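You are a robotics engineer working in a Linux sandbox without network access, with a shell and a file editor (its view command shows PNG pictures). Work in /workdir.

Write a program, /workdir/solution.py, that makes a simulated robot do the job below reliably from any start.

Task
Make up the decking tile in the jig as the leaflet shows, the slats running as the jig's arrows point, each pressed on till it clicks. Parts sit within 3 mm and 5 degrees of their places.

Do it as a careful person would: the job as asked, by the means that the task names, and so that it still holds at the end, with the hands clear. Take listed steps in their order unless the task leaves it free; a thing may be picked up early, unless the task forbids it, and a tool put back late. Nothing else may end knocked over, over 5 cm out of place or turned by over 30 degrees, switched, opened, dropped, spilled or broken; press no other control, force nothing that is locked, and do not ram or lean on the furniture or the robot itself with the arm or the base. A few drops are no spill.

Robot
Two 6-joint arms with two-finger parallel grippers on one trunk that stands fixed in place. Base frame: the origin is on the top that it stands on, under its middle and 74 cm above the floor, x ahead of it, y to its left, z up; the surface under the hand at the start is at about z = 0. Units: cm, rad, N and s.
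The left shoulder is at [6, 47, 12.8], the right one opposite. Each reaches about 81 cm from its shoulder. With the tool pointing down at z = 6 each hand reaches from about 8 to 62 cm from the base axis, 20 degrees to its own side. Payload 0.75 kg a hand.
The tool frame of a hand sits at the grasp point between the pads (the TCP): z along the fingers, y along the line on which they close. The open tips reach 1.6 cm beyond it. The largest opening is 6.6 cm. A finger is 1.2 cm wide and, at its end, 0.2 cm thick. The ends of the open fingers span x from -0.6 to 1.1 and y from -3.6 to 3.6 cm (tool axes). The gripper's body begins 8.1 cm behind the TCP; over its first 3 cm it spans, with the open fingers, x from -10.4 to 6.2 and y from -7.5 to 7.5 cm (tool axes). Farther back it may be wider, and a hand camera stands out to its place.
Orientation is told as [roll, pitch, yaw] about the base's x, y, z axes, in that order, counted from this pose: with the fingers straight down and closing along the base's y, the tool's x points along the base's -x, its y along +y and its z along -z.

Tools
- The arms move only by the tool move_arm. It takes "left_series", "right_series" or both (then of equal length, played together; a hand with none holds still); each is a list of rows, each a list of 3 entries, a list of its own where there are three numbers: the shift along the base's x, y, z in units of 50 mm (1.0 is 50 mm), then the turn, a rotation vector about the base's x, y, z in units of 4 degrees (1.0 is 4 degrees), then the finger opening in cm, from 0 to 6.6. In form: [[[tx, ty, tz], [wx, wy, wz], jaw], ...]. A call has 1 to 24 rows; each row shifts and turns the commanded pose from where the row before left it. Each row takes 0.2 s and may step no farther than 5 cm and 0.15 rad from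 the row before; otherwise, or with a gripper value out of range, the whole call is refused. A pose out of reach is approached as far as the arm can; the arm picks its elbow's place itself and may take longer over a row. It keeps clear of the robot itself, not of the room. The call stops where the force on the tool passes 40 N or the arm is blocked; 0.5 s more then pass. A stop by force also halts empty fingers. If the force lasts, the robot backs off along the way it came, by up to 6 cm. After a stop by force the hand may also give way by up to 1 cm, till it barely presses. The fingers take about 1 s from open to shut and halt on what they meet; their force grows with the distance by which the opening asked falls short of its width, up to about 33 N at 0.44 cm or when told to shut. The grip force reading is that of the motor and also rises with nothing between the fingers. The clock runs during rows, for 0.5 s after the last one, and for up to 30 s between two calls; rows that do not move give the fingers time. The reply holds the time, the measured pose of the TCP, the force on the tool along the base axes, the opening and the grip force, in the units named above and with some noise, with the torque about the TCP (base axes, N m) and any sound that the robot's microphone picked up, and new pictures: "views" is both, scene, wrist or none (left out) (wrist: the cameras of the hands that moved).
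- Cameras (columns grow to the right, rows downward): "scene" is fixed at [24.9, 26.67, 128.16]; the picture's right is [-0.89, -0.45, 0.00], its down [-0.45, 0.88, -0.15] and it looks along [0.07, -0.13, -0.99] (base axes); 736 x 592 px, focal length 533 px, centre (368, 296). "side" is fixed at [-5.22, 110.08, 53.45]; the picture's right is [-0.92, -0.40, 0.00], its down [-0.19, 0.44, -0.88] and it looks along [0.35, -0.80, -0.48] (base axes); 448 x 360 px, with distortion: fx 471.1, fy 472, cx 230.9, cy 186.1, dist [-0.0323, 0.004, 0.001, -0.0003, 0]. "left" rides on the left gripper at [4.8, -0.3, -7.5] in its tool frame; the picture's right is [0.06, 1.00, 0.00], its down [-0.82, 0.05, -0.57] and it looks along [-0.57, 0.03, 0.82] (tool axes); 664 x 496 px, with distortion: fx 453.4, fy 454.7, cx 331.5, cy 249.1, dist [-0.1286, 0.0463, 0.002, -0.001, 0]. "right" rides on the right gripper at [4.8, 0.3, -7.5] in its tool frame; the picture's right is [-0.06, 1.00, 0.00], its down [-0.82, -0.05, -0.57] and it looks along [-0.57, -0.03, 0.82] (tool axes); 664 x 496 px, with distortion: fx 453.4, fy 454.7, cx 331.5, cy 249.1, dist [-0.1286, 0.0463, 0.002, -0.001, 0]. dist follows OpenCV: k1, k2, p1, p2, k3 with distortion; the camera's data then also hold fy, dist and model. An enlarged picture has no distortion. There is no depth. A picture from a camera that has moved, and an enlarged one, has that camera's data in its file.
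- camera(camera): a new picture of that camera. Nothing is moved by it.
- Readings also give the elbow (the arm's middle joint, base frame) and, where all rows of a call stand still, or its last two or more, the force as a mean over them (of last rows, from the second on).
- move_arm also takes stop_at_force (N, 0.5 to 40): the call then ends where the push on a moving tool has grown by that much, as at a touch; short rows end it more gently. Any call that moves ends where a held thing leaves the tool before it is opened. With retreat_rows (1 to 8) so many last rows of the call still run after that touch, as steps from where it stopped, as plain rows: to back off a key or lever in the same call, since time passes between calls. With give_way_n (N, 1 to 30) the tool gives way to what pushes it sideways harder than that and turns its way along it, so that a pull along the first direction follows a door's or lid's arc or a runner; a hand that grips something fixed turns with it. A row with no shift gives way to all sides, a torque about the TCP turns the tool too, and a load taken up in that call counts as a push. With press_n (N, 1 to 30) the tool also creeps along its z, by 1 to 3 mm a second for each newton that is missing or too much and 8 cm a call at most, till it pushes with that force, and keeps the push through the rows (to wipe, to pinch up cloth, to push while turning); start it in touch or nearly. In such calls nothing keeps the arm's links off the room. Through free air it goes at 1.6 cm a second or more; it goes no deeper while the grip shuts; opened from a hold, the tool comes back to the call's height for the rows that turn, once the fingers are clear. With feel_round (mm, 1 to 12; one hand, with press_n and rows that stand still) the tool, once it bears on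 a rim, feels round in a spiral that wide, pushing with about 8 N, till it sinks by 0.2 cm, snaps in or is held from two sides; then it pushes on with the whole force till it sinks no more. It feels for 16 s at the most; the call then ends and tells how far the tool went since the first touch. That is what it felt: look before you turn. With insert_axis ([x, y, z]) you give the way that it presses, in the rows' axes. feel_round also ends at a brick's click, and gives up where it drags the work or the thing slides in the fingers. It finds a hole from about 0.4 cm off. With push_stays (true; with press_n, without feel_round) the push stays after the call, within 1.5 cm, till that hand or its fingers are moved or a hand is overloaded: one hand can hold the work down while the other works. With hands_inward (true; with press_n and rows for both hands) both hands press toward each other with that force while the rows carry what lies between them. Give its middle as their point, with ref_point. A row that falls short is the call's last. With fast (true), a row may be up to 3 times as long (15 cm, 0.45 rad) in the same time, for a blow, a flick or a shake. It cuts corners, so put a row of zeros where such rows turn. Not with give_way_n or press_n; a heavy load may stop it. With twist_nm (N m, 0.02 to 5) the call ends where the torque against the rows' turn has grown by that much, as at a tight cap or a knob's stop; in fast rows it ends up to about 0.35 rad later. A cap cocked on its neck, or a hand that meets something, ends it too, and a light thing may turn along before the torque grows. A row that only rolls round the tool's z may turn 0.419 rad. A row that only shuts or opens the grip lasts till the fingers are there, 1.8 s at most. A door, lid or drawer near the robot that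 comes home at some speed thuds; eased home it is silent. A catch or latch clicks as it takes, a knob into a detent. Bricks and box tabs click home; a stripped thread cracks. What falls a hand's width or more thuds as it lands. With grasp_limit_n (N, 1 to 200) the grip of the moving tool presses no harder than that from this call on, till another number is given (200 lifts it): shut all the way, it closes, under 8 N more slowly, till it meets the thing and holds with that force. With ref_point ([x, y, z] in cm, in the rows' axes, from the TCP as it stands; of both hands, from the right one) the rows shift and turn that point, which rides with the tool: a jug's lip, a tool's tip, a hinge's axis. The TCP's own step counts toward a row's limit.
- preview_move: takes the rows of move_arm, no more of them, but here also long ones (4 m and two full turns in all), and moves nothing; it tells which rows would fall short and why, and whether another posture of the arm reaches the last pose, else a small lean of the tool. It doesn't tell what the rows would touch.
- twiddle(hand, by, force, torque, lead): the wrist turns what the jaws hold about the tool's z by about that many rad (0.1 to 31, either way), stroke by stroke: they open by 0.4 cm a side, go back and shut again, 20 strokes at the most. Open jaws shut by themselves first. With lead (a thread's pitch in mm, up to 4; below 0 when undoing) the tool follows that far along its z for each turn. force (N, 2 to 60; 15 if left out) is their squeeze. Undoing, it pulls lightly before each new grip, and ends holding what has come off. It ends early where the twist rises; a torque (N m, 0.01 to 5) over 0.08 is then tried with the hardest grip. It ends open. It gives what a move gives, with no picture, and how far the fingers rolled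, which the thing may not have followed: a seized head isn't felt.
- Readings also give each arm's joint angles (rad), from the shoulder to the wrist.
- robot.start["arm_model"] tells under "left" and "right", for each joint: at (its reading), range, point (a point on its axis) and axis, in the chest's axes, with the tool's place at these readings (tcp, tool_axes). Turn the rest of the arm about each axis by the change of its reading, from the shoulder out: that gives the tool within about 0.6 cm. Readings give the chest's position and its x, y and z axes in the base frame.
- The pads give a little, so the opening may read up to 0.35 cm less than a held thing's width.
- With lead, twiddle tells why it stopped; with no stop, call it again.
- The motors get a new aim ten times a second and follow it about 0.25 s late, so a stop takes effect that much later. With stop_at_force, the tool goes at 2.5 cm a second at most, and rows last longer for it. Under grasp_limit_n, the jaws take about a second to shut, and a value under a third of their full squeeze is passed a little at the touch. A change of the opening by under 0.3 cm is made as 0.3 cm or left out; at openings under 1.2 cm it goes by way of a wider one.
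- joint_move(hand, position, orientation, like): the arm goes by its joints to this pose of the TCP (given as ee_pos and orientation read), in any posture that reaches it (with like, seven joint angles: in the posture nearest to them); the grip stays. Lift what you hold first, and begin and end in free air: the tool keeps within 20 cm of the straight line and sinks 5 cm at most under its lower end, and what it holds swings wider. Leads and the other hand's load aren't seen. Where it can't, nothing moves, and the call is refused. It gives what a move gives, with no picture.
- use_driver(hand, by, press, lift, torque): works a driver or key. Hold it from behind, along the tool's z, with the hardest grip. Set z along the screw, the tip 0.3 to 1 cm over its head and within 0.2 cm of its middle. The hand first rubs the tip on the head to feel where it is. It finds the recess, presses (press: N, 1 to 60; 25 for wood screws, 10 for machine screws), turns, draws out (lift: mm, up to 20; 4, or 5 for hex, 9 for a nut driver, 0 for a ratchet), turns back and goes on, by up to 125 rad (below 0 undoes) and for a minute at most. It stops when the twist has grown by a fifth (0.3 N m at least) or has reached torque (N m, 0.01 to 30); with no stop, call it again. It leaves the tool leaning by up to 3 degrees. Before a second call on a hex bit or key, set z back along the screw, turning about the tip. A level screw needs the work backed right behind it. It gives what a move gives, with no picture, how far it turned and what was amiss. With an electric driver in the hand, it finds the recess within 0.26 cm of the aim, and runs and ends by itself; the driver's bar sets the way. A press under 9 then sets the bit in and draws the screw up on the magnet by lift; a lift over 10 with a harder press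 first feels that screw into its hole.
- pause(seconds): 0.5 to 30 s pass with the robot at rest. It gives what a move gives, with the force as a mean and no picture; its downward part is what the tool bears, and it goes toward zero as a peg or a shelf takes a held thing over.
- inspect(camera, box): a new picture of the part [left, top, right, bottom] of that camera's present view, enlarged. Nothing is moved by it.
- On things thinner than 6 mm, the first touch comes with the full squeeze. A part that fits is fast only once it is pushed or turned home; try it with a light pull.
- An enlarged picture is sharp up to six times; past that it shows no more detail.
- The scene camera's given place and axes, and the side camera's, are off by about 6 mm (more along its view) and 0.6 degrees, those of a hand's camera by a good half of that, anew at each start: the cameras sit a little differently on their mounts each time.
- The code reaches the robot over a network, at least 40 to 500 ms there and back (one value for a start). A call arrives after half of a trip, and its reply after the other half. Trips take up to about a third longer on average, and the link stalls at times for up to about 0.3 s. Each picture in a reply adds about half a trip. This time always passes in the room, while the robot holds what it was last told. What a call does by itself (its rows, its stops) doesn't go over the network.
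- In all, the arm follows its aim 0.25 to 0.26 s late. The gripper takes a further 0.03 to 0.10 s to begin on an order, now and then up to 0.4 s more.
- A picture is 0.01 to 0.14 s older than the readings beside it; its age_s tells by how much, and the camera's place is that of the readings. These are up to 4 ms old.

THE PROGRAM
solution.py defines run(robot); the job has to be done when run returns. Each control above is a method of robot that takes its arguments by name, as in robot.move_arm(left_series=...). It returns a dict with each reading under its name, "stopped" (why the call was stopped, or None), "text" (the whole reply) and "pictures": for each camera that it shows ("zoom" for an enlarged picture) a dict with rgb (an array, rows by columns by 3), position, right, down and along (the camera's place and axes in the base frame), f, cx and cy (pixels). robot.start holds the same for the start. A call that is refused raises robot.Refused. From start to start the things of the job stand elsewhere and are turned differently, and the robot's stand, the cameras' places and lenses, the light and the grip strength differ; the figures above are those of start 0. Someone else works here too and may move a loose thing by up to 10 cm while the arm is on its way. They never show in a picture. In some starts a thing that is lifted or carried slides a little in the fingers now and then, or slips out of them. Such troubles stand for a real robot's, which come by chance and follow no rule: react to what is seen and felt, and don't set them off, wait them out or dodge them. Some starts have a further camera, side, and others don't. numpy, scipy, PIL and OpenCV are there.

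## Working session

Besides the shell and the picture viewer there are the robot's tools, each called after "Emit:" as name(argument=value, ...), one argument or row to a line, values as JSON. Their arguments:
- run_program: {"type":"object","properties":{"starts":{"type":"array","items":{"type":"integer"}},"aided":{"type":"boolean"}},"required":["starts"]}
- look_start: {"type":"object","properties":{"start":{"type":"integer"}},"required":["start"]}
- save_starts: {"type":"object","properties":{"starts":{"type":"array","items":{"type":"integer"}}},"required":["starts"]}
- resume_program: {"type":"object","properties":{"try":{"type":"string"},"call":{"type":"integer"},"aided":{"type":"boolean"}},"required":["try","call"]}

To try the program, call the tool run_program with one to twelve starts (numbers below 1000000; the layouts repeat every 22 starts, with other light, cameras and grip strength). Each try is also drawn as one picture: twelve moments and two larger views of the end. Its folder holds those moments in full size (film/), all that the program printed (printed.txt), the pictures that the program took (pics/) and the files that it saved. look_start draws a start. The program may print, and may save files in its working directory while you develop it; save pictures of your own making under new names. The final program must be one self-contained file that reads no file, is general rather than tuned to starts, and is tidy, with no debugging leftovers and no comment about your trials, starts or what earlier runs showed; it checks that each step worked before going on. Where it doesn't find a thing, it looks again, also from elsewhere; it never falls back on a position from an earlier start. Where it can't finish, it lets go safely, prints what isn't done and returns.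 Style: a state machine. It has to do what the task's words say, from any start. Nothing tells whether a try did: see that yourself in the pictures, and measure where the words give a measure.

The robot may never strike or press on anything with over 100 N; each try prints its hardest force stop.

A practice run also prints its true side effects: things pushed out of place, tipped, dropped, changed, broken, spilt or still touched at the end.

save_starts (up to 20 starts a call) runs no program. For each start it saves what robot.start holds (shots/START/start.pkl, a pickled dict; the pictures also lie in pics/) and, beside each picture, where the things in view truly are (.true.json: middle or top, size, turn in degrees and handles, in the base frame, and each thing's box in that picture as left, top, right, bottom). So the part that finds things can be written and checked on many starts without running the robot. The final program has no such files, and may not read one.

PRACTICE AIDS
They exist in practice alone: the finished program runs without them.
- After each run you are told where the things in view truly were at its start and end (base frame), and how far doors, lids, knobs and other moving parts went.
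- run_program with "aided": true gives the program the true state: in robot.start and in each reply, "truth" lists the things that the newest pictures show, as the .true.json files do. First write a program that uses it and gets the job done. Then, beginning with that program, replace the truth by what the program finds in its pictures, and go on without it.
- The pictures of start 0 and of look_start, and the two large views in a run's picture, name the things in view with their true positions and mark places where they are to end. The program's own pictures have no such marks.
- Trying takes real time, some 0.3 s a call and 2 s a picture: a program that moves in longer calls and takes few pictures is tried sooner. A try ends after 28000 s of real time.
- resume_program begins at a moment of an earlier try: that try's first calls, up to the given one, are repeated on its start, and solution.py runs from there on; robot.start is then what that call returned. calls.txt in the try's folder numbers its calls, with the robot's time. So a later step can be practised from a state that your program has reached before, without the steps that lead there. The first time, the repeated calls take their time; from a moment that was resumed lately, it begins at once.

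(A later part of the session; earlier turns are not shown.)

View /workdir/tmp/a.png

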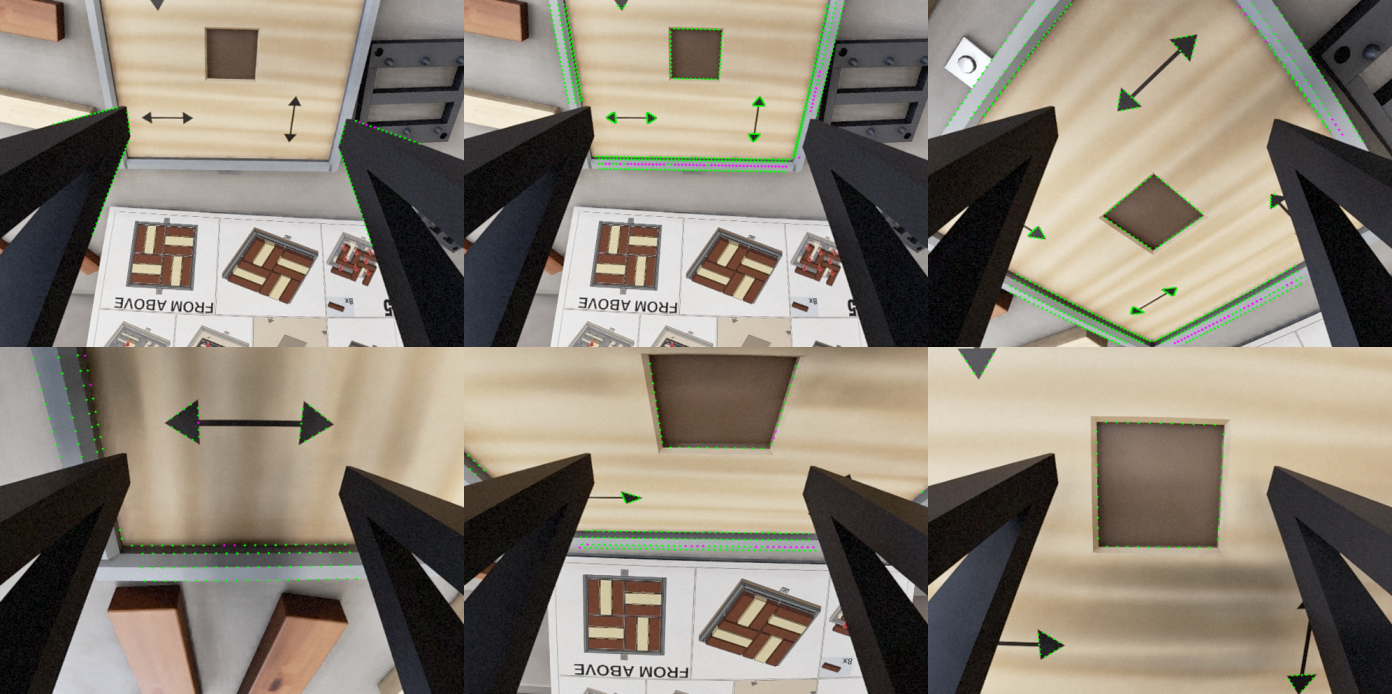

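```bash
cd /workdir; ls; wc -l src/*.py dev/*.py; cat src/10_geometry.py src/20_shapes.py
```

```text
dev
pics
runs
shots
solution.py
src
start0
tmp
  123 src/10_geometry.py
  162 src/20_shapes.py
  240 src/30_vision.py
  191 src/50_arm.py
   29 dev/expl.py
   32 dev/kin.py
   14 dev/lib.py
   76 dev/vis.py
  867 total
import itertools

import cv2
import numpy as np

# ---------------------------------------------------------------- geometry (cm, rad)

DOWN = np.diag([-1.0, 1.0, -1.0])  # tool axes with the fingers straight down


def rot_x(a):
    c, s = np.cos(a), np.sin(a)
    return np.array([[1, 0, 0], [0, c, -s], [0, s, c]])


def rot_y(a):
    c, s = np.cos(a), np.sin(a)
    return np.array([[c, 0, s], [0, 1, 0], [-s, 0, c]])


def rot_z(a):
    c, s = np.cos(a), np.sin(a)
    return np.array([[c, -s, 0], [s, c, 0], [0, 0, 1]])


def rotation(vector):
    return cv2.Rodrigues(np.array(vector, float))[0]


def rotation_vector(R):
    axis = np.array([R[2, 1] - R[1, 2], R[0, 2] - R[2, 0], R[1, 0] - R[0, 1]]) / 2
    sine, cosine = np.linalg.norm(axis), (np.trace(R) - 1) / 2
    if cosine < -0.9:
        return cv2.Rodrigues(np.ascontiguousarray(R))[0].ravel()
    return axis * np.arctan2(sine, cosine) / max(sine, 1e-12)


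def frame(R=np.eye(3), origin=(0, 0, 0)):
    T = np.eye(4)
    T[:3, :3], T[:3, 3] = R, origin
    return T


def level(x, y, z, yaw=0.0):
    return frame(rot_z(yaw), (x, y, z))


def inverse(T):
    return frame(T[:3, :3].T, -T[:3, :3].T @ T[:3, 3])


def apply(T, points):
    return np.asarray(points) @ T[:3, :3].T + T[:3, 3]


def nudge(T, step):
    """T shifted by step[:3] and turned by step[3:], in its own axes."""
    return T @ frame(rotation(step[3:]), step[:3])


def difference(A, B):
    """The step that nudges A onto B."""
    D = inverse(A) @ B
    return np.r_[D[:3, 3], rotation_vector(D[:3, :3])]


def shifted(T, by):
    return frame(T[:3, :3], T[:3, 3] + by)


def raised(T, height):
    return shifted(T, (0, 0, height))


def heading(T):
    return np.arctan2(T[1, 0], T[0, 0])


def lean(T):
    return np.arccos(np.clip(T[2, 2], -1, 1))


def apart(A, B):
    return np.linalg.norm(A[:2, 3] - B[:2, 3])


def wrap(angle, period=2 * np.pi):
    return (angle + period / 2) % period - period / 2


def spread(shift, height, tilt, turn):
    """Covariance of a pose that is uncertain by these amounts."""
    return np.diag(np.square([shift, shift, height, tilt, tilt, turn]))


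def box(x0, x1, y0, y1, z0, z1):
    """A convex solid as six rows (n, d), inside where n . p <= d."""
    return np.array([[1, 0, 0, x1], [-1, 0, 0, -x0], [0, 1, 0, y1],
                     [0, -1, 0, -y0], [0, 0, 1, z1], [0, 0, -1, -z0]], float)


def move_solids(T, solids):
    normals = solids[..., :3] @ T[:3, :3].T
    return np.concatenate([normals, (solids[..., 3] + normals @ T[:3, 3])[..., None]], -1)


def hidden(points, solids):
    """Which points lie behind one of the solids, seen from the origin."""
    if not len(solids) or not len(points):
        return np.zeros(len(points), bool)
    rate = (points @ solids[..., :3].reshape(-1, 3).T).astype('f4').reshape(len(points), -1, 6)
    rate[np.abs(rate) < 1e-9] = 1e-9
    crossing = (solids[..., 3] - 0.004).astype('f4') / rate
    enter = np.where(rate < 0, crossing, 0).max(2)
    leave = np.where(rate > 0, crossing, 1).min(2)
    return (enter < leave).any(1)


def clearance(points, solids):
    """For each point, about how far it is outside the nearest solid."""
    outside = points @ solids[..., :3].reshape(-1, 3).T - solids[..., 3].ravel()
    return outside.reshape(len(points), -1, 6).max(2).min(1)


# ---------------------------------------------------------------- the parts and the hand

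SLAT = np.array([12.0, 3.6, 1.8])
SLAT_PITCH = 4.1
MAT_HALF, MAT_THICK, MAT_CENTRE = 6.2, 1.4, 6.25
PIN_SPAN, PIN_HEIGHT = 4.25, 0.8
BAR_WIDTH = 1.4
JOINER_HALF, JOINER_THICK, JOINER_HEIGHT = 2.5, 0.4, 1.8
JIG_HALF, JIG_FLOOR, RIM_HEIGHT = 13.8, 1.4, 1.0
ARROW_CENTRE = 7.23
TIP = np.array([0.34, 0.0, 1.6])  # between the fingertips, in the tool frame
TIP_HALF = 0.5
FULL_OPEN = 6.6
CORNERS = list(itertools.product((-1, 1), repeat=2))


class Shape:
    """Points along a thing's edges, their directions, and solids for what it hides."""

    def __init__(self, step):
        self.step = step
        self.points, self.directions = np.zeros((0, 3)), np.zeros((0, 3))
        self.edge, self.length = np.zeros(0, int), np.zeros(0)
        self.solids = np.zeros((0, 6, 4))

    def add(self, points, directions, length):
        count = len(points)
        self.edge = np.r_[self.edge, np.full(count, self.edge.max(initial=-1) + 1)]
        self.points = np.vstack([self.points, points])
        self.directions = np.vstack([self.directions, directions])
        self.length = np.r_[self.length, np.full(count, length / count)]

    def line(self, a, b, trim=0.15):
        a, b = np.array(a, float), np.array(b, float)
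        direction = (b - a) / np.linalg.norm(b - a)
        length = np.linalg.norm(b - a) - 2 * trim
        count = max(1, round(length / self.step))
        along = trim + (np.arange(count) + 0.5) / count * length
        self.add(a + along[:, None] * direction, np.tile(direction, (count, 1)), length)

    def loop(self, corners):
        for a, b in zip(corners, corners[1:] + corners[:1]):
            self.line(a, b)

    def rectangle(self, x0, x1, y0, y1, z):
        self.loop([(x0, y0, z), (x1, y0, z), (x1, y1, z), (x0, y1, z)])

    def circle(self, x, y, z, radius, count=10):
        a = (np.arange(count) + 0.5) * 2 * np.pi / count
        ring = np.c_[np.cos(a), np.sin(a), np.zeros(count)]
        self.add(radius * ring + (x, y, z), ring @ rot_z(np.pi / 2).T, 2 * np.pi * radius)

    def solid(self, planes, T=np.eye(4)):
        self.solids = np.concatenate([self.solids, move_solids(T, planes[None])])

    def joined(self, other, T):
        """A copy with another shape fixed to it at T."""
        both = Shape(self.step)
        both.points = np.vstack([self.points, apply(T, other.points)])
        both.directions = np.vstack([self.directions, other.directions @ T[:3, :3].T])
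        both.edge = np.r_[self.edge, other.edge + self.edge.max(initial=-1) + 1]
        both.length = np.r_[self.length, other.length]
        both.solids = np.concatenate([self.solids, move_solids(T, other.solids)])
        return both


def slat_shape():
    """Origin in the middle of the underside, x along the slat. Its edges are rounded."""
    shape = Shape(0.3)
    x, y, z = SLAT / (2, 2, 1) - 0.035
    shape.rectangle(-x, x, -y, y, z)
    shape.rectangle(-x, x, -y, y, 0.035)
    for i, j in CORNERS:
        shape.line((i * x, j * y, 0), (i * x, j * y, z))
    shape.solid(box(-x, x, -y, y, 0.035, z))
    return shape


def mat_shape():
    """Origin in the middle of the underside, x the way its slats run, y along its bar."""
    shape = Shape(0.35)
    a, bar, rail, end = MAT_HALF, BAR_WIDTH / 2 - 0.01, 3.61, 5.21
    for z in (0, MAT_THICK):
        shape.rectangle(-a, a, -a, a, z)
        shape.rectangle(bar, rail, -end, end, z)
        shape.rectangle(-rail, -bar, -end, end, z)
    for i, j in CORNERS:
        shape.circle(5.3 * i, 5.3 * j, MAT_THICK, 0.46)
    for limits in ((rail, a, -a, a), (-a, -rail, -a, a), (-a, a, end, a), (-a, a, -a, -end),
                   (-bar, bar, -a, a)):
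        shape.solid(box(*limits, 0, MAT_THICK))
    for x, y in itertools.product((-PIN_SPAN, PIN_SPAN), (-SLAT_PITCH, 0, SLAT_PITCH)):
        shape.solid(box(x - 0.4, x + 0.4, y - 0.4, y + 0.4, MAT_THICK, MAT_THICK + PIN_HEIGHT))
    return shape


def joiner_shape():
    shape = Shape(0.2)
    a = JOINER_HALF - 0.02
    shape.rectangle(-a, a, -a, a, JOINER_THICK - 0.02)
    shape.rectangle(-a, a, -a, a, 0)
    shape.solid(box(-a, a, -a, a, 0, JOINER_THICK - 0.02))
    for i, j in CORNERS:
        x, y = 0.95 * i, 0.95 * j
        shape.circle(x, y, JOINER_HEIGHT, 0.2, 6)
        shape.solid(box(x - 0.35, x + 0.35, y - 0.35, y + 0.35, 0, JOINER_HEIGHT - 0.2))
    return shape


def jig_shape(arrows=None):
    """Origin in the middle of the floor. arrows: for each quarter, the heading of its arrow."""
    shape = Shape(0.45)
    wall, top, pocket, mouth = 12.6, 13.0, 2.58, 2.77
    shape.rectangle(-wall, wall, -wall, wall, 0)
    shape.rectangle(-pocket, pocket, -pocket, pocket, -0.26)
    for k in range(4):
        side = level(0, 0, 0, k * np.pi / 2)
        for x, z in ((wall, 0.56), (top, 0.98), (JIG_HALF - 0.02, 0.98)):
            shape.line(*apply(side, [(x, -12, z), (x, 12, z)]))
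        for planes in (box(wall, JIG_HALF - 0.02, -top, top, -JIG_FLOOR, 0.56),
                       box(top, JIG_HALF - 0.02, -top, top, 0, 0.98),
                       box(pocket, top, -top, top, -JIG_FLOOR, -0.26),
                       box(mouth, top, -top, top, -JIG_FLOOR, 0)):
            shape.solid(planes, side)
    shape.step = 0.25
    for (i, j), yaw in (arrows or {}).items():
        for end in (0, np.pi):
            arrow = level(i * ARROW_CENTRE, j * ARROW_CENTRE, 0, yaw + end)
            shape.loop(list(apply(arrow, [(2.99, 0, 0), (1.81, 0.79, 0), (1.81, -0.79, 0)])))
    return shape


def finger_shape(opening):
    """The outline of the fingers as the hand's camera sees it, in the tool frame."""
    shape = Shape(0.15)
    for side in (-1, 1):
        front = TIP + (TIP_HALF, side * opening / 2, 0)
        back = TIP + (-TIP_HALF, side * opening / 2, 0)
        outer = front + (0, side * 0.15, 0)
        shape.line(front, back, 0.1)
        shape.line(outer, outer + 2.5 * np.array([0.23, side * 0.375, -1]))
        shape.line(back, back + 3.5 * np.array([-0.281, side * 0.063, -1]))
    return shape


def finger_solids(opening, margin=0.12):
    """Solids round the fingers and their knuckles, in the tool frame."""
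    solids = []
    for side in (-1, 1):
        inner = opening / 2
        solids.append([[0, 0, 1, TIP[2] + margin], [0, 0, -1, 7],
                       [1, 0, 0.23, TIP[0] + TIP_HALF + 0.23 * TIP[2] + margin],
                       [-1, 0, 0.29, TIP_HALF - TIP[0] + 0.29 * TIP[2] + margin],
                       [0, -side, -0.06, margin - inner - 0.06 * TIP[2]],
                       [0, side, 0.38, inner + 0.17 + 0.38 * TIP[2] + margin]])
        solids.append(box(-2, 2.3, *sorted((side * (inner + 0.4), side * 9)), -7, -3.2))
    return np.array(solids, float)


SHAPES = {'joiner': joiner_shape(), 'mat': mat_shape(), 'pale': slat_shape(), 'dark': slat_shape()}
```

```bash
cd /workdir; cat src/30_vision.py
```

```text
# ---------------------------------------------------------------- pictures and model fitting

class View:
    """A picture with its lens."""

    def __init__(self, picture):
        self.rgb = picture['rgb'].astype(np.float32)
        self.size = np.array(self.rgb.shape[1::-1])
        self.focal = np.array([picture['f'], picture.get('fy', picture['f'])])
        self.centre = np.array([picture['cx'], picture['cy']])
        self.lens = np.array(picture.get('dist', np.zeros(5)), float)
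        u, _, v = np.linalg.svd(np.array([picture[k] for k in ('right', 'down', 'along')]).T)
        self.given_pose = frame(u @ v, picture['position'])
        self.tone = cv2.GaussianBlur(np.sqrt(self.rgb + 12), (0, 0), 0.8)
        self.masks = np.zeros((0, 6, 4))  # solids in the way, in the camera's frame

    def project(self, points):
        flat = np.clip(points[..., :2] / np.maximum(points[..., 2:], 1e-3), -1.5, 1.5)
        x, y = flat[..., 0], flat[..., 1]
        r = x * x + y * y
        k1, k2, p1, p2, k3 = self.lens
        gain = 1 + r * (k1 + r * (k2 + r * k3))
        bent = np.stack([x * gain + 2 * p1 * x * y + p2 * (r + 2 * x * x),
                         y * gain + p1 * (r + 2 * y * y) + 2 * p2 * x * y], -1)
        return bent * self.focal + self.centre

    def shows(self, points, solids):
        """Which points (camera frame) are in the picture and behind none of the solids."""
        pixels = self.project(points)
        seen = (points[:, 2] > 2) & (pixels > 4).all(1) & (pixels < self.size - 5).all(1)
        seen[seen] = ~hidden(points[seen], solids)
        return seen

    def steps_across(self, pixels, normals, reach):
        """The clearest colour steps on a line across each edge point: offsets and strengths."""
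        offsets = np.arange(-reach - 2, reach + 3)
        tangents = normals[:, ::-1] * (-1, 1)
        strip = 0
        for along in np.linspace(-3, 3, 5):
            grid = (pixels + along * tangents)[:, None] + offsets[:, None] * normals[:, None]
            strip = strip + cv2.remap(self.tone, grid.astype('f4'), None, cv2.INTER_LINEAR,
                                      borderMode=cv2.BORDER_REPLICATE) / 5
        change = strip[:, 2:] - strip[:, :-2]
        step = np.sqrt(change.mean(2) ** 2 + 2 * change.var(2))
        a, b, c = step[:, :-2], step[:, 1:-1], step[:, 2:]
        place = offsets[2:-2] + 0.5 * (a - c) / np.minimum(a - 2 * b + c, -1e-6)
        strength = np.where((b >= a) & (b > c), np.tanh(np.maximum(b - 0.1, 0) / 0.45), 0)
        best = np.argsort(-strength, 1)[:, :3 + reach // 4]
        return np.take_along_axis(place, best, 1), np.take_along_axis(strength, best, 1)


class Belief:
    """The joint covariance of all that is estimated: arms, cameras, the jig and the parts."""

    def __init__(self):
        self.cov = np.zeros((0, 0))
        self.members = []

    def enrol(self, member, cov):
        index = len(self.cov) + np.arange(len(cov))
        self.cov = np.pad(self.cov, (0, len(cov)))
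        self.reset(index, cov)
        self.members.append(member)
        return index

    def reset(self, index, cov):
        self.fade(index, 0)
        self.loosen(index, cov)

    def fade(self, index, keep):
        self.cov[index] *= keep
        self.cov[:, index] *= keep

    def loosen(self, index, cov):
        self.cov[np.ix_(index, index)] += cov

    def correct(self, step):
        for member in self.members:
            if step[member.index].any():
                member.correct(step[member.index])

    def save(self):
        return self.cov.copy(), [member.state.copy() for member in self.members]

    def restore(self, saved):
        self.cov = saved[0].copy()
        for member, state in zip(self.members, saved[1]):
            member.state = state.copy()


class Body:
    """A rigid thing. Its state is its pose: in the base frame, or in the tool frame of its holder."""

    def __init__(self, belief, kind, shape, pose, cov):
        self.belief, self.kind, self.shape = belief, kind, shape
        self.state, self.holder = pose, None
        self.index = belief.enrol(self, cov)

    @property
    def pose(self):
        return self.holder.tool() @ self.state if self.holder else self.state

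    def put(self, state, cov, holder=None):
        self.state, self.holder = state, holder
        self.belief.reset(self.index, cov)

    def correct(self, step):
        self.state = nudge(self.state, step)

    def solids(self):
        return move_solids(self.pose, self.shape.solids)


class FixedCamera(Body):
    def camera(self):
        return self.state


class Edges:
    """The visible edge points of some bodies, and how they move across their edges with the state."""

    def __init__(self, view, eye, bodies, others):
        to_camera = inverse(eye.camera())
        solids = np.concatenate(
            [view.masks] + [move_solids(to_camera, body.solids()) for body in bodies + others])
        eye_rates = self.rates(eye, bodies)
        columns = []
        for number, body in enumerate(bodies):
            T, shape = to_camera @ body.pose, body.shape
            seen = view.shows(apply(T, shape.points), solids)
            points = shape.points[seen]
            pixels = view.project(apply(T, points))
            flow = np.stack([view.project(apply(T, points + 1e-3 * axis)) - pixels
                             for axis in np.eye(3)], -1) / 1e-3
            tangents = np.einsum('nik,nk->ni', flow, shape.directions[seen])
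            scale = np.linalg.norm(tangents, axis=1) + 1e-9
            normals = tangents[:, ::-1] * (1, -1) / scale[:, None]
            across = np.einsum('ni,nik->nk', normals, flow)
            own = np.c_[across, np.cross(points, across)]
            rates = np.zeros((len(points), len(body.belief.cov)))
            rates[:, body.index] = own
            rates[:, eye.index] = own @ eye_rates[number]
            share = np.minimum(scale * shape.length[seen] / 8, 1)
            crowd = np.bincount(shape.edge[seen], share)[shape.edge[seen]]
            columns.append((pixels, normals, rates, share, share / (0.5 + 0.12 * crowd),
                            np.full(len(points), number)))
        self.pixels, self.normals, self.rates, self.share, self.weight, self.body = (
            np.concatenate(column) for column in zip(*columns))

    @staticmethod
    def rates(eye, bodies):
        """For each body, how its pose before the camera changes with the eye's state."""
        def poses():
            to_camera = inverse(eye.camera())
            return [to_camera @ body.pose for body in bodies]

        state, before, columns = eye.state.copy(), poses(), []
        for step in 1e-4 * np.eye(len(eye.index)):
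            eye.correct(step)
            columns.append([difference(a, b) / 1e-4 for a, b in zip(before, poses())])
            eye.state = state.copy()
        return np.transpose(columns, (1, 2, 0))


def nearest_steps(places, strengths, expected, width):
    """For each expected offset, the step that suits it best and how well."""
    fit = strengths * np.exp(-0.5 * np.square((places - expected[..., None]) / width))
    best = fit.argmax(-1)
    return places[np.arange(len(places)), best], fit.max(-1)


def search(view, edges, cov, tries=2500):
    """The likeliest state step, sought from many guesses across the whole uncertainty."""
    values, vectors = np.linalg.eigh(cov)
    root = vectors * np.sqrt(np.maximum(values, 0))
    pick = slice(None, None, 1 + len(edges.share) // 450)
    share, motion = edges.share[pick], edges.rates[pick] @ root
    _, sizes, modes = np.linalg.svd(motion / np.sqrt(len(share)), full_matrices=False)
    modes = modes[:max(1, min(12, (sizes > 0.15).sum()))]
    motion = motion @ modes.T
    doubt = np.sqrt(np.square(motion).sum(1).mean())
    reach = int(np.clip(3.2 * doubt + 5, 8, 110))
    places, strengths = view.steps_across(edges.pixels[pick], edges.normals[pick], reach)
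    rng = np.random.default_rng(len(share))
    guesses = rng.normal(size=(tries, len(modes))) * rng.uniform(0.3, 1.4, (tries, 1))
    guesses[0] = 0
    rows, grid = np.arange(len(share)), np.arange(-reach, reach + 1.0)[:, None]
    widths = np.geomspace(np.clip(doubt / 3, 2.5, 9), 1.3, 5)
    for width, keep in zip(widths, (250, 120, 60, 30, 15)):
        target, fit = nearest_steps(places, strengths, np.repeat(grid, len(share), 1), width)
        for stage in range(4):
            cell = np.clip(np.rint(guesses @ motion.T).astype(int), -reach, reach) + reach
            score = (fit[cell, rows] * share).sum(1) - 0.6 * np.square(guesses).sum(1)
            order = np.argsort(-score)[:keep]
            guesses, cell = guesses[order], cell[order]
            if stage < 3:
                pull = (fit[cell, rows] * share / (2 * width ** 2))[..., None] * motion
                normal = pull.transpose(0, 2, 1) @ motion + np.eye(len(modes))
                guesses = np.linalg.solve(normal, pull.transpose(0, 2, 1) @ target[cell, rows][..., None])[..., 0]
    return root @ modes.T @ guesses[0]


def fit(view, eye, bodies, others=(), seek=()):
    """Update the belief from the edges of the bodies; others only hide them.

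    seek holds the groups of bodies that are searched for first. Returns for each body the share
    of its edges that was found, and how much edge was in view.
    """
    belief, others = bodies[0].belief, list(others)
    total = np.zeros(len(belief.cov))
    for group in seek:
        for narrowing in (1, 0.08):
            edges = Edges(view, eye, group, others + [b for b in bodies if b not in group])
            if len(edges.share) > 8:
                step = search(view, edges, narrowing * belief.cov)
                belief.correct(step)
                total += step
    for widths in ((3, 2.2, 1.6), (1.5, 1.2, 1.2)):
        edges = Edges(view, eye, bodies, others)
        if len(edges.share) < 8:
            return {body: (0.0, 0.0) for body in bodies}
        places, strengths = view.steps_across(edges.pixels, edges.normals, 8)
        step = np.zeros(len(total))
        for width in widths:
            target, match = nearest_steps(places, strengths, edges.rates @ step, width)
            pull = edges.rates.T * (match * edges.weight)
            information = pull @ edges.rates
            cov = np.linalg.solve(np.eye(len(total)) + belief.cov @ information, belief.cov)
            step = cov @ (pull @ target + information @ total) - total
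        belief.correct(step)
        total += step
    belief.cov = (cov + cov.T) / 2
    found = np.minimum(match / 0.5, 1) * edges.share
    result = {}
    for number, body in enumerate(bodies):
        amount = edges.share[edges.body == number].sum()
        result[body] = (found[edges.body == number].sum() / max(amount, 1e-9), amount)
    return result
```

```bash
cd /workdir; cat src/50_arm.py dev/lib.py tmp/t1.py; cat solution.py
```

```text
# ---------------------------------------------------------------- the arms

class Chain:
    """Kinematics of one arm: waist, shoulder, elbow, forearm roll, wrist pitch, wrist roll."""

    def __init__(self, model, chest):
        points = np.array(model['point'])
        upper = points[3] - points[1]
        self.shoulder = np.array(chest) + points[1]
        self.upper = np.linalg.norm(upper)
        self.fore = np.linalg.norm(points[5] - points[3])
        self.hand = np.linalg.norm(model['tcp'] - points[5])
        forward = np.cross(model['axis'][1], (0, 0, 1))
        self.crook = np.arctan2(upper @ forward, upper[2]) - model['at'][1]
        self.low, self.high = np.array(model['range'])[[0, 1, 3, 4, 5, 6]].T

    def links(self, q):
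        """The places of the elbow and the wrist, and the tool's axes."""
        waist = rot_z(q[0])
        elbow = self.shoulder + self.upper * (waist @ rot_y(q[1] + self.crook))[:, 2]
        forearm = waist @ rot_y(q[1] + q[2])
        return elbow, elbow + self.fore * forearm[:, 2], forearm @ rot_z(q[3]) @ rot_y(q[4]) @ rot_z(q[5])

    def forward(self, q):
        _, wrist, axes = self.links(q)
        return frame(axes, wrist + self.hand * axes[:, 2])

    def stretch(self, T):
        return np.linalg.norm(T[:3, 3] - self.hand * T[:3, 2] - self.shoulder)

    def joints(self, T):
        wrist = T[:3, 3] - self.hand * T[:3, 2] - self.shoulder
        a, b = self.upper, self.fore
        d = min(np.linalg.norm(wrist), a + b - 1e-6)
        waist, dip = np.arctan2(wrist[1], wrist[0]), np.arctan2(np.hypot(*wrist[:2]), wrist[2])
        upper = dip - np.arccos(np.clip((a * a + d * d - b * b) / (2 * a * d), -1, 1)) - self.crook
        fore = dip + np.arccos(np.clip((b * b + d * d - a * a) / (2 * b * d), -1, 1))
        M = (rot_z(waist) @ rot_y(fore)).T @ T[:3, :3]
        return np.array([waist, upper, fore - upper, np.arctan2(M[1, 2], M[0, 2]),
                         np.arccos(np.clip(M[2, 2], -1, 1)), np.arctan2(M[2, 1], -M[2, 0])])

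    def load(self, q):
        """In proportion to the weight that shoulder, elbow and wrist bear, about 1 when stretched."""
        elbow, wrist, axes = self.links(q)
        out = np.array([np.cos(q[0]), np.sin(q[0]), 0])
        a, b, c = (elbow - self.shoulder) @ out, (wrist - elbow) @ out, 9 * axes[:, 2] @ out
        return np.array([0, (2.2 * a + 1.5 * b + 0.9 * c) / 100, (1.5 * b + 0.9 * c) / 50, 0, c / 10, 0])


class Arm:
    """One arm with its camera. Its state is what the readings miss: joint offsets, the joints'
    bending under load, a passing error of the tool's pose, and the camera's seat."""

    OFFSET, BEND, SLACK, MOUNT = slice(0, 6), slice(6, 12), slice(12, 18), slice(18, 24)
    SLACK_COV = spread(0.06, 0.06, 0.003, 0.003)
    PLAY = np.array([2.0, 12.5, 7.0, 2.5, 3.5, 3.0]) * 1e-3  # half of each joint's dead band
    SAG = np.array([0, 18.0, 11.0, 0, 0, 0]) * 1e-3
    JERK = np.array([1.5, 2.0, 2.5, 1.5, 1.7, 1.5]) * 1e-3  # scatter of a joint that breaks loose

    def __init__(self, robot, side, belief):
        self.robot, self.side, self.belief = robot, side, belief
        self.chain = Chain(robot.start['arm_model'][side], robot.start['chest position'])
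        self.read(robot.start)
        self.seat = inverse(self.chain.forward(self.q)) @ View(robot.start['pictures'][side]).given_pose
        self.state = np.zeros(24)
        doubt = np.r_[0.012, 0.012, 0.018, 0.04, 0.04, 0.04, 0, 0.008, 0.01, 0, 0.012, 0,
                      np.sqrt(np.diag(self.SLACK_COV)), [0.3] * 3, [0.006] * 3]
        self.index = belief.enrol(self, np.diag(doubt ** 2))
        self.lead = np.zeros(6)  # which way each joint last moved
        self.aim = self.q - self.SAG / 2  # the commanded joint angles
        self.jaw = FULL_OPEN
        self.looked_from = self.q
        self.sounds = ''

    def correct(self, step):
        self.state = self.state + step

    def read(self, reply):
        roll, pitch, yaw = reply[self.side + '_orientation']
        pose = frame(rot_z(yaw) @ rot_y(pitch) @ rot_x(roll) @ DOWN, reply[self.side + '_ee_pos'])
        self.q = self.chain.joints(pose)
        self.opening = reply[self.side + '_grip_width']
        self.reply = reply

    def error(self, q):
        return self.state[self.OFFSET] + self.state[self.BEND] * self.chain.load(q)

    def tool(self, q=None):
        """The tool's true pose at these readings."""
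        q = self.q if q is None else q
        return nudge(self.chain.forward(q + self.error(q)), self.state[self.SLACK])

    def camera(self):
        return self.tool() @ nudge(self.seat, self.state[self.MOUNT])

    def joints(self, T):
        """The readings at which the tool is truly at T."""
        q = self.chain.joints(T @ inverse(nudge(np.eye(4), self.state[self.SLACK])))
        return q - self.error(q)

    def send(self, rows, **options):
        """Play rows of (shift, turn); those beyond one call's length go first, without the options."""
        series = [[list(shift / 5), list(np.degrees(turn) / 4), self.jaw] for shift, turn in rows]
        self.sounds, self.short = '', False
        while series:
            count = (len(series) - 1) % 24 + 1
            batch, series = series[:count], series[count:]
            self.read(self.robot.move_arm(**{self.side + '_series': batch}, **({} if series else options)))
            self.sounds += ' '.join(line for line in self.reply['text'].splitlines() if 'sound' in line)
            self.short = bool(self.reply['stopped']) or 'out of reach' in self.reply['text']
            if self.short:
                self.aim, self.lead = self.q - self.SAG / 2, np.zeros(6)
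                break
        return not self.short

    def follow(self, path, rest=0, **options):
        """Go through these readings, one per row, leading each joint by its dead band."""
        rows, before = [], self.q
        for q in path:
            lead = np.where(np.abs(q - before) > 2e-4, np.sign(q - before), self.lead)
            aim = self.aim + q - before + self.PLAY * (lead - self.lead)
            A, B = self.chain.forward(self.aim), self.chain.forward(aim)
            shift, turn = B[:3, 3] - A[:3, 3], rotation_vector(B[:3, :3] @ A[:3, :3].T)
            parts = int(max(np.linalg.norm(shift) / 4.9, np.linalg.norm(turn) / 0.148)) + 1
            rows += [(shift / parts, turn / parts)] * parts
            self.aim, self.lead, before = aim, lead, q
        return self.send(rows + [(np.zeros(3), np.zeros(3))] * rest, **options)

    def rows_between(self, a, b, step):
        """Readings from a to b, straight in joint space, at most step apart."""
        poses = [self.chain.forward(a + (b - a) * t) for t in np.linspace(0, 1, 5)]
        moves = np.array([difference(A, B) for A, B in zip(poses, poses[1:])])
        count = 4 * max(np.linalg.norm(moves[:, :3], axis=1).max() / step,
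                        np.linalg.norm(moves[:, 3:], axis=1).max() / 0.125)
        return [a + (b - a) * t for t in np.linspace(0, 1, int(count) + 2)[1:]]

    def travel(self, stations, step=3.5, **options):
        path, before = [], self.q
        for q in stations:
            path += self.rows_between(before, q, step)
            before = q
        return self.follow(path, **options)

    def line(self, T, step=1.0, **options):
        """Take the tool straight to T."""
        start = self.tool()
        move = difference(start, T)
        count = int(max(np.linalg.norm(move[:3]) / step, np.linalg.norm(move[3:]) / 0.1)) + 1
        return self.follow([self.joints(nudge(start, move * k / count)) for k in range(1, count + 1)],
                           **options)

    def settle(self, T, part, tolerance, tries=6):
        """Bring a frame that rides on the tool (part) to T, within the six tolerances.

        Joints stick and then jump, so each correction uses only those that promise a gain.
        """
        for attempt in range(tries + 1):
            miss = difference(T, self.tool() @ part) / tolerance
            if np.abs(miss).max() < 1 or attempt == tries:
                break
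            rates = np.array([difference(T, self.tool(self.q + 1e-4 * axis) @ part) / tolerance - miss
                              for axis in np.eye(6)]).T / 1e-4
            options = []
            for used in itertools.product((False, True), repeat=6):
                if any(used):
                    A = rates * used
                    step = -np.linalg.solve(A.T @ A + 100 * np.eye(6), A.T @ miss)
                    cost = np.square(miss + A @ step).sum() + np.square(A * self.JERK).sum()
                    options.append((cost, step))
            if not self.follow([self.q + min(options, key=lambda option: option[0])[1]]):
                break
        return np.abs(miss).max()

    def grip(self, opening, **options):
        self.jaw = float(np.clip(opening, 0, FULL_OPEN))
        return self.send([(np.zeros(3), np.zeros(3))], **options)

    def view(self):
        """The picture that came with the last move, or else a new one."""
        if self.side not in self.reply['pictures']:
            self.grip(self.jaw, views='wrist')
        view = View(self.reply['pictures'].pop(self.side))
        view.masks = move_solids(inverse(self.camera()) @ self.tool(), finger_solids(self.opening))
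        keep = np.exp(-np.linalg.norm((self.q - self.looked_from) * (2, 2, 2, 1, 1, 0.5)) - 0.02)
        self.state[self.SLACK] *= keep
        self.belief.fade(self.index[self.SLACK], keep)
        self.belief.loosen(self.index[self.SLACK], (1 - keep ** 2) * self.SLACK_COV)
        self.looked_from = self.q
        return view

import glob,sys,pickle,time
for _f in sorted(glob.glob('/workdir/src/*.py')): exec(compile(open(_f).read(),_f,'exec'))
np.set_printoptions(precision=2,suppress=True,linewidth=200)
def overlay(view,eye,bodies,others=(),g=.65):
    im=(255*(view.rgb/255.)**g).astype('u1'); e=Edges(view,eye,list(bodies),list(others))
    if len(e.pixels):
        pl,st=view.steps_across(e.pixels,e.normals,8); _,m=nearest_steps(pl,st,np.zeros(len(pl)),1.2)
        for u,k in zip(e.pixels,m): cv2.circle(im,(int(u[0]*8),int(u[1]*8)),8,(0,255,0) if k>.25 else (255,0,255),-1,cv2.LINE_AA,3)
    return im
def montage(ims,nc,sc,name='/workdir/tmp/a.png'):
    ims=[cv2.resize(i,(int(664*sc),int(496*sc)),interpolation=cv2.INTER_AREA) for i in ims]
    while len(ims)%nc: ims.append(ims[0]*0)
    cv2.imwrite(name,np.vstack([np.hstack(ims[k:k+nc]) for k in range(0,len(ims),nc)])[...,::-1])
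ARROWS={(1,1):0,(-1,-1):0,(1,-1):np.pi/2,(-1,1):np.pi/2}
import sys; sys.path.insert(0,'dev')
from lib import *
class R: start=pickle.load(open('shots/0/start.pkl','rb'))
B=Belief(); a=Arm(R,'left',B); print(a.chain.__dict__)
jig=Body(B,'jig',jig_shape(ARROWS),level(38.5,9.5,1.4),spread(1,.2,.002,.02))
fing=Body(B,'f',finger_shape(6.6),np.eye(4),np.zeros((6,6))); fing.holder=a
ims=[]
L=[l for l in pickle.load(open('runs/005_start0/log.pkl','rb')) if l['tag']=='jig'][:11]+[l for l in pickle.load(open('runs/006_start0/log.pkl','rb')) if l['tag'] in('jig','rnd')]
for i,l in enumerate(L):
    t=time.time(); a.read(l['r']); v=a.view(); T0=a.tool()
    if i==0:
        m=v.masks; v.masks=m[:0]; print(fit(v,a,[fing],seek=[[fing]]).values()); ims.append(overlay(v,a,[fing])); v.masks=move_solids(inverse(a.camera())@a.tool(),finger_solids(a.opening))
    r=fit(v,a,[jig],seek=[[jig]])
    if i<16 or i%8==0: print(i,np.array(r[jig]),difference(T0,a.tool())*[10,10,10,57,57,57],a.state[:6]*1e3,jig.pose[:3,3],'%.2f'%(time.time()-t))
    if i in (0,4,10,11,12): ims.append(overlay(v,a,[jig]))
print(a.state[6:12]*1e3,a.state[18:]*10)
montage(ims,3,.7)
import sys; sys.path.insert(0,'/workdir/dev')
from expl import *
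def run(robot):
    e=Ex(robot); h='left'
    e.go('right',pose(25,-60,25))
    for (x,y,z,yaw,p) in [(43,31,13,5,0),(43,31,10,-85,0),(42,31,9,-40,25),(41,31,6,5,-20),(41.3,33,4.5,-85,0),(41.3,31,5,5,25)]:
        e.go(h,pose(x,y,z,yaw,p),tag='mat',views='wrist',hold=2)
    e.go(h,pose(40,38,8,-63))
    for (x,y,z,yaw,p) in [(36.5,43.6,5,-63,0),(36.5,43.6,5,27,25),(36.5,43.6,5,27,-25)]:
        e.go(h,pose(x,y,z,yaw,p),tag='joiner',views='wrist',hold=2)
    e.go(h,pose(36,20,12,0))
    e.go(h,pose(36,10,7,0,-30),tag='jig',views='wrist',hold=2)
    e.go(h,pose(38,10,7,0,25),tag='jig',views='wrist',hold=2)
    e.go(h,pose(38,10,8,0))
    rng=np.random.default_rng(0)
    for i in range(60):
        sc=[.2,.5,1.5,3][i%4]
        if i%4==0: c=np.array([35,13,13])+rng.uniform(-1,1,3)*[5,5,2]; yaw=rng.choice([0,-90,-45,45]); e.go(h,pose(*c,yaw),tag='rnd',hold=3,views='wrist')
        c=c+rng.normal(size=3)*sc*.5*[1,1,.5]; c[2]=max(c[2],6)
        e.go(h,pose(*c,yaw),tag='rnd',hold=3,views='wrist')
    e.save()
```

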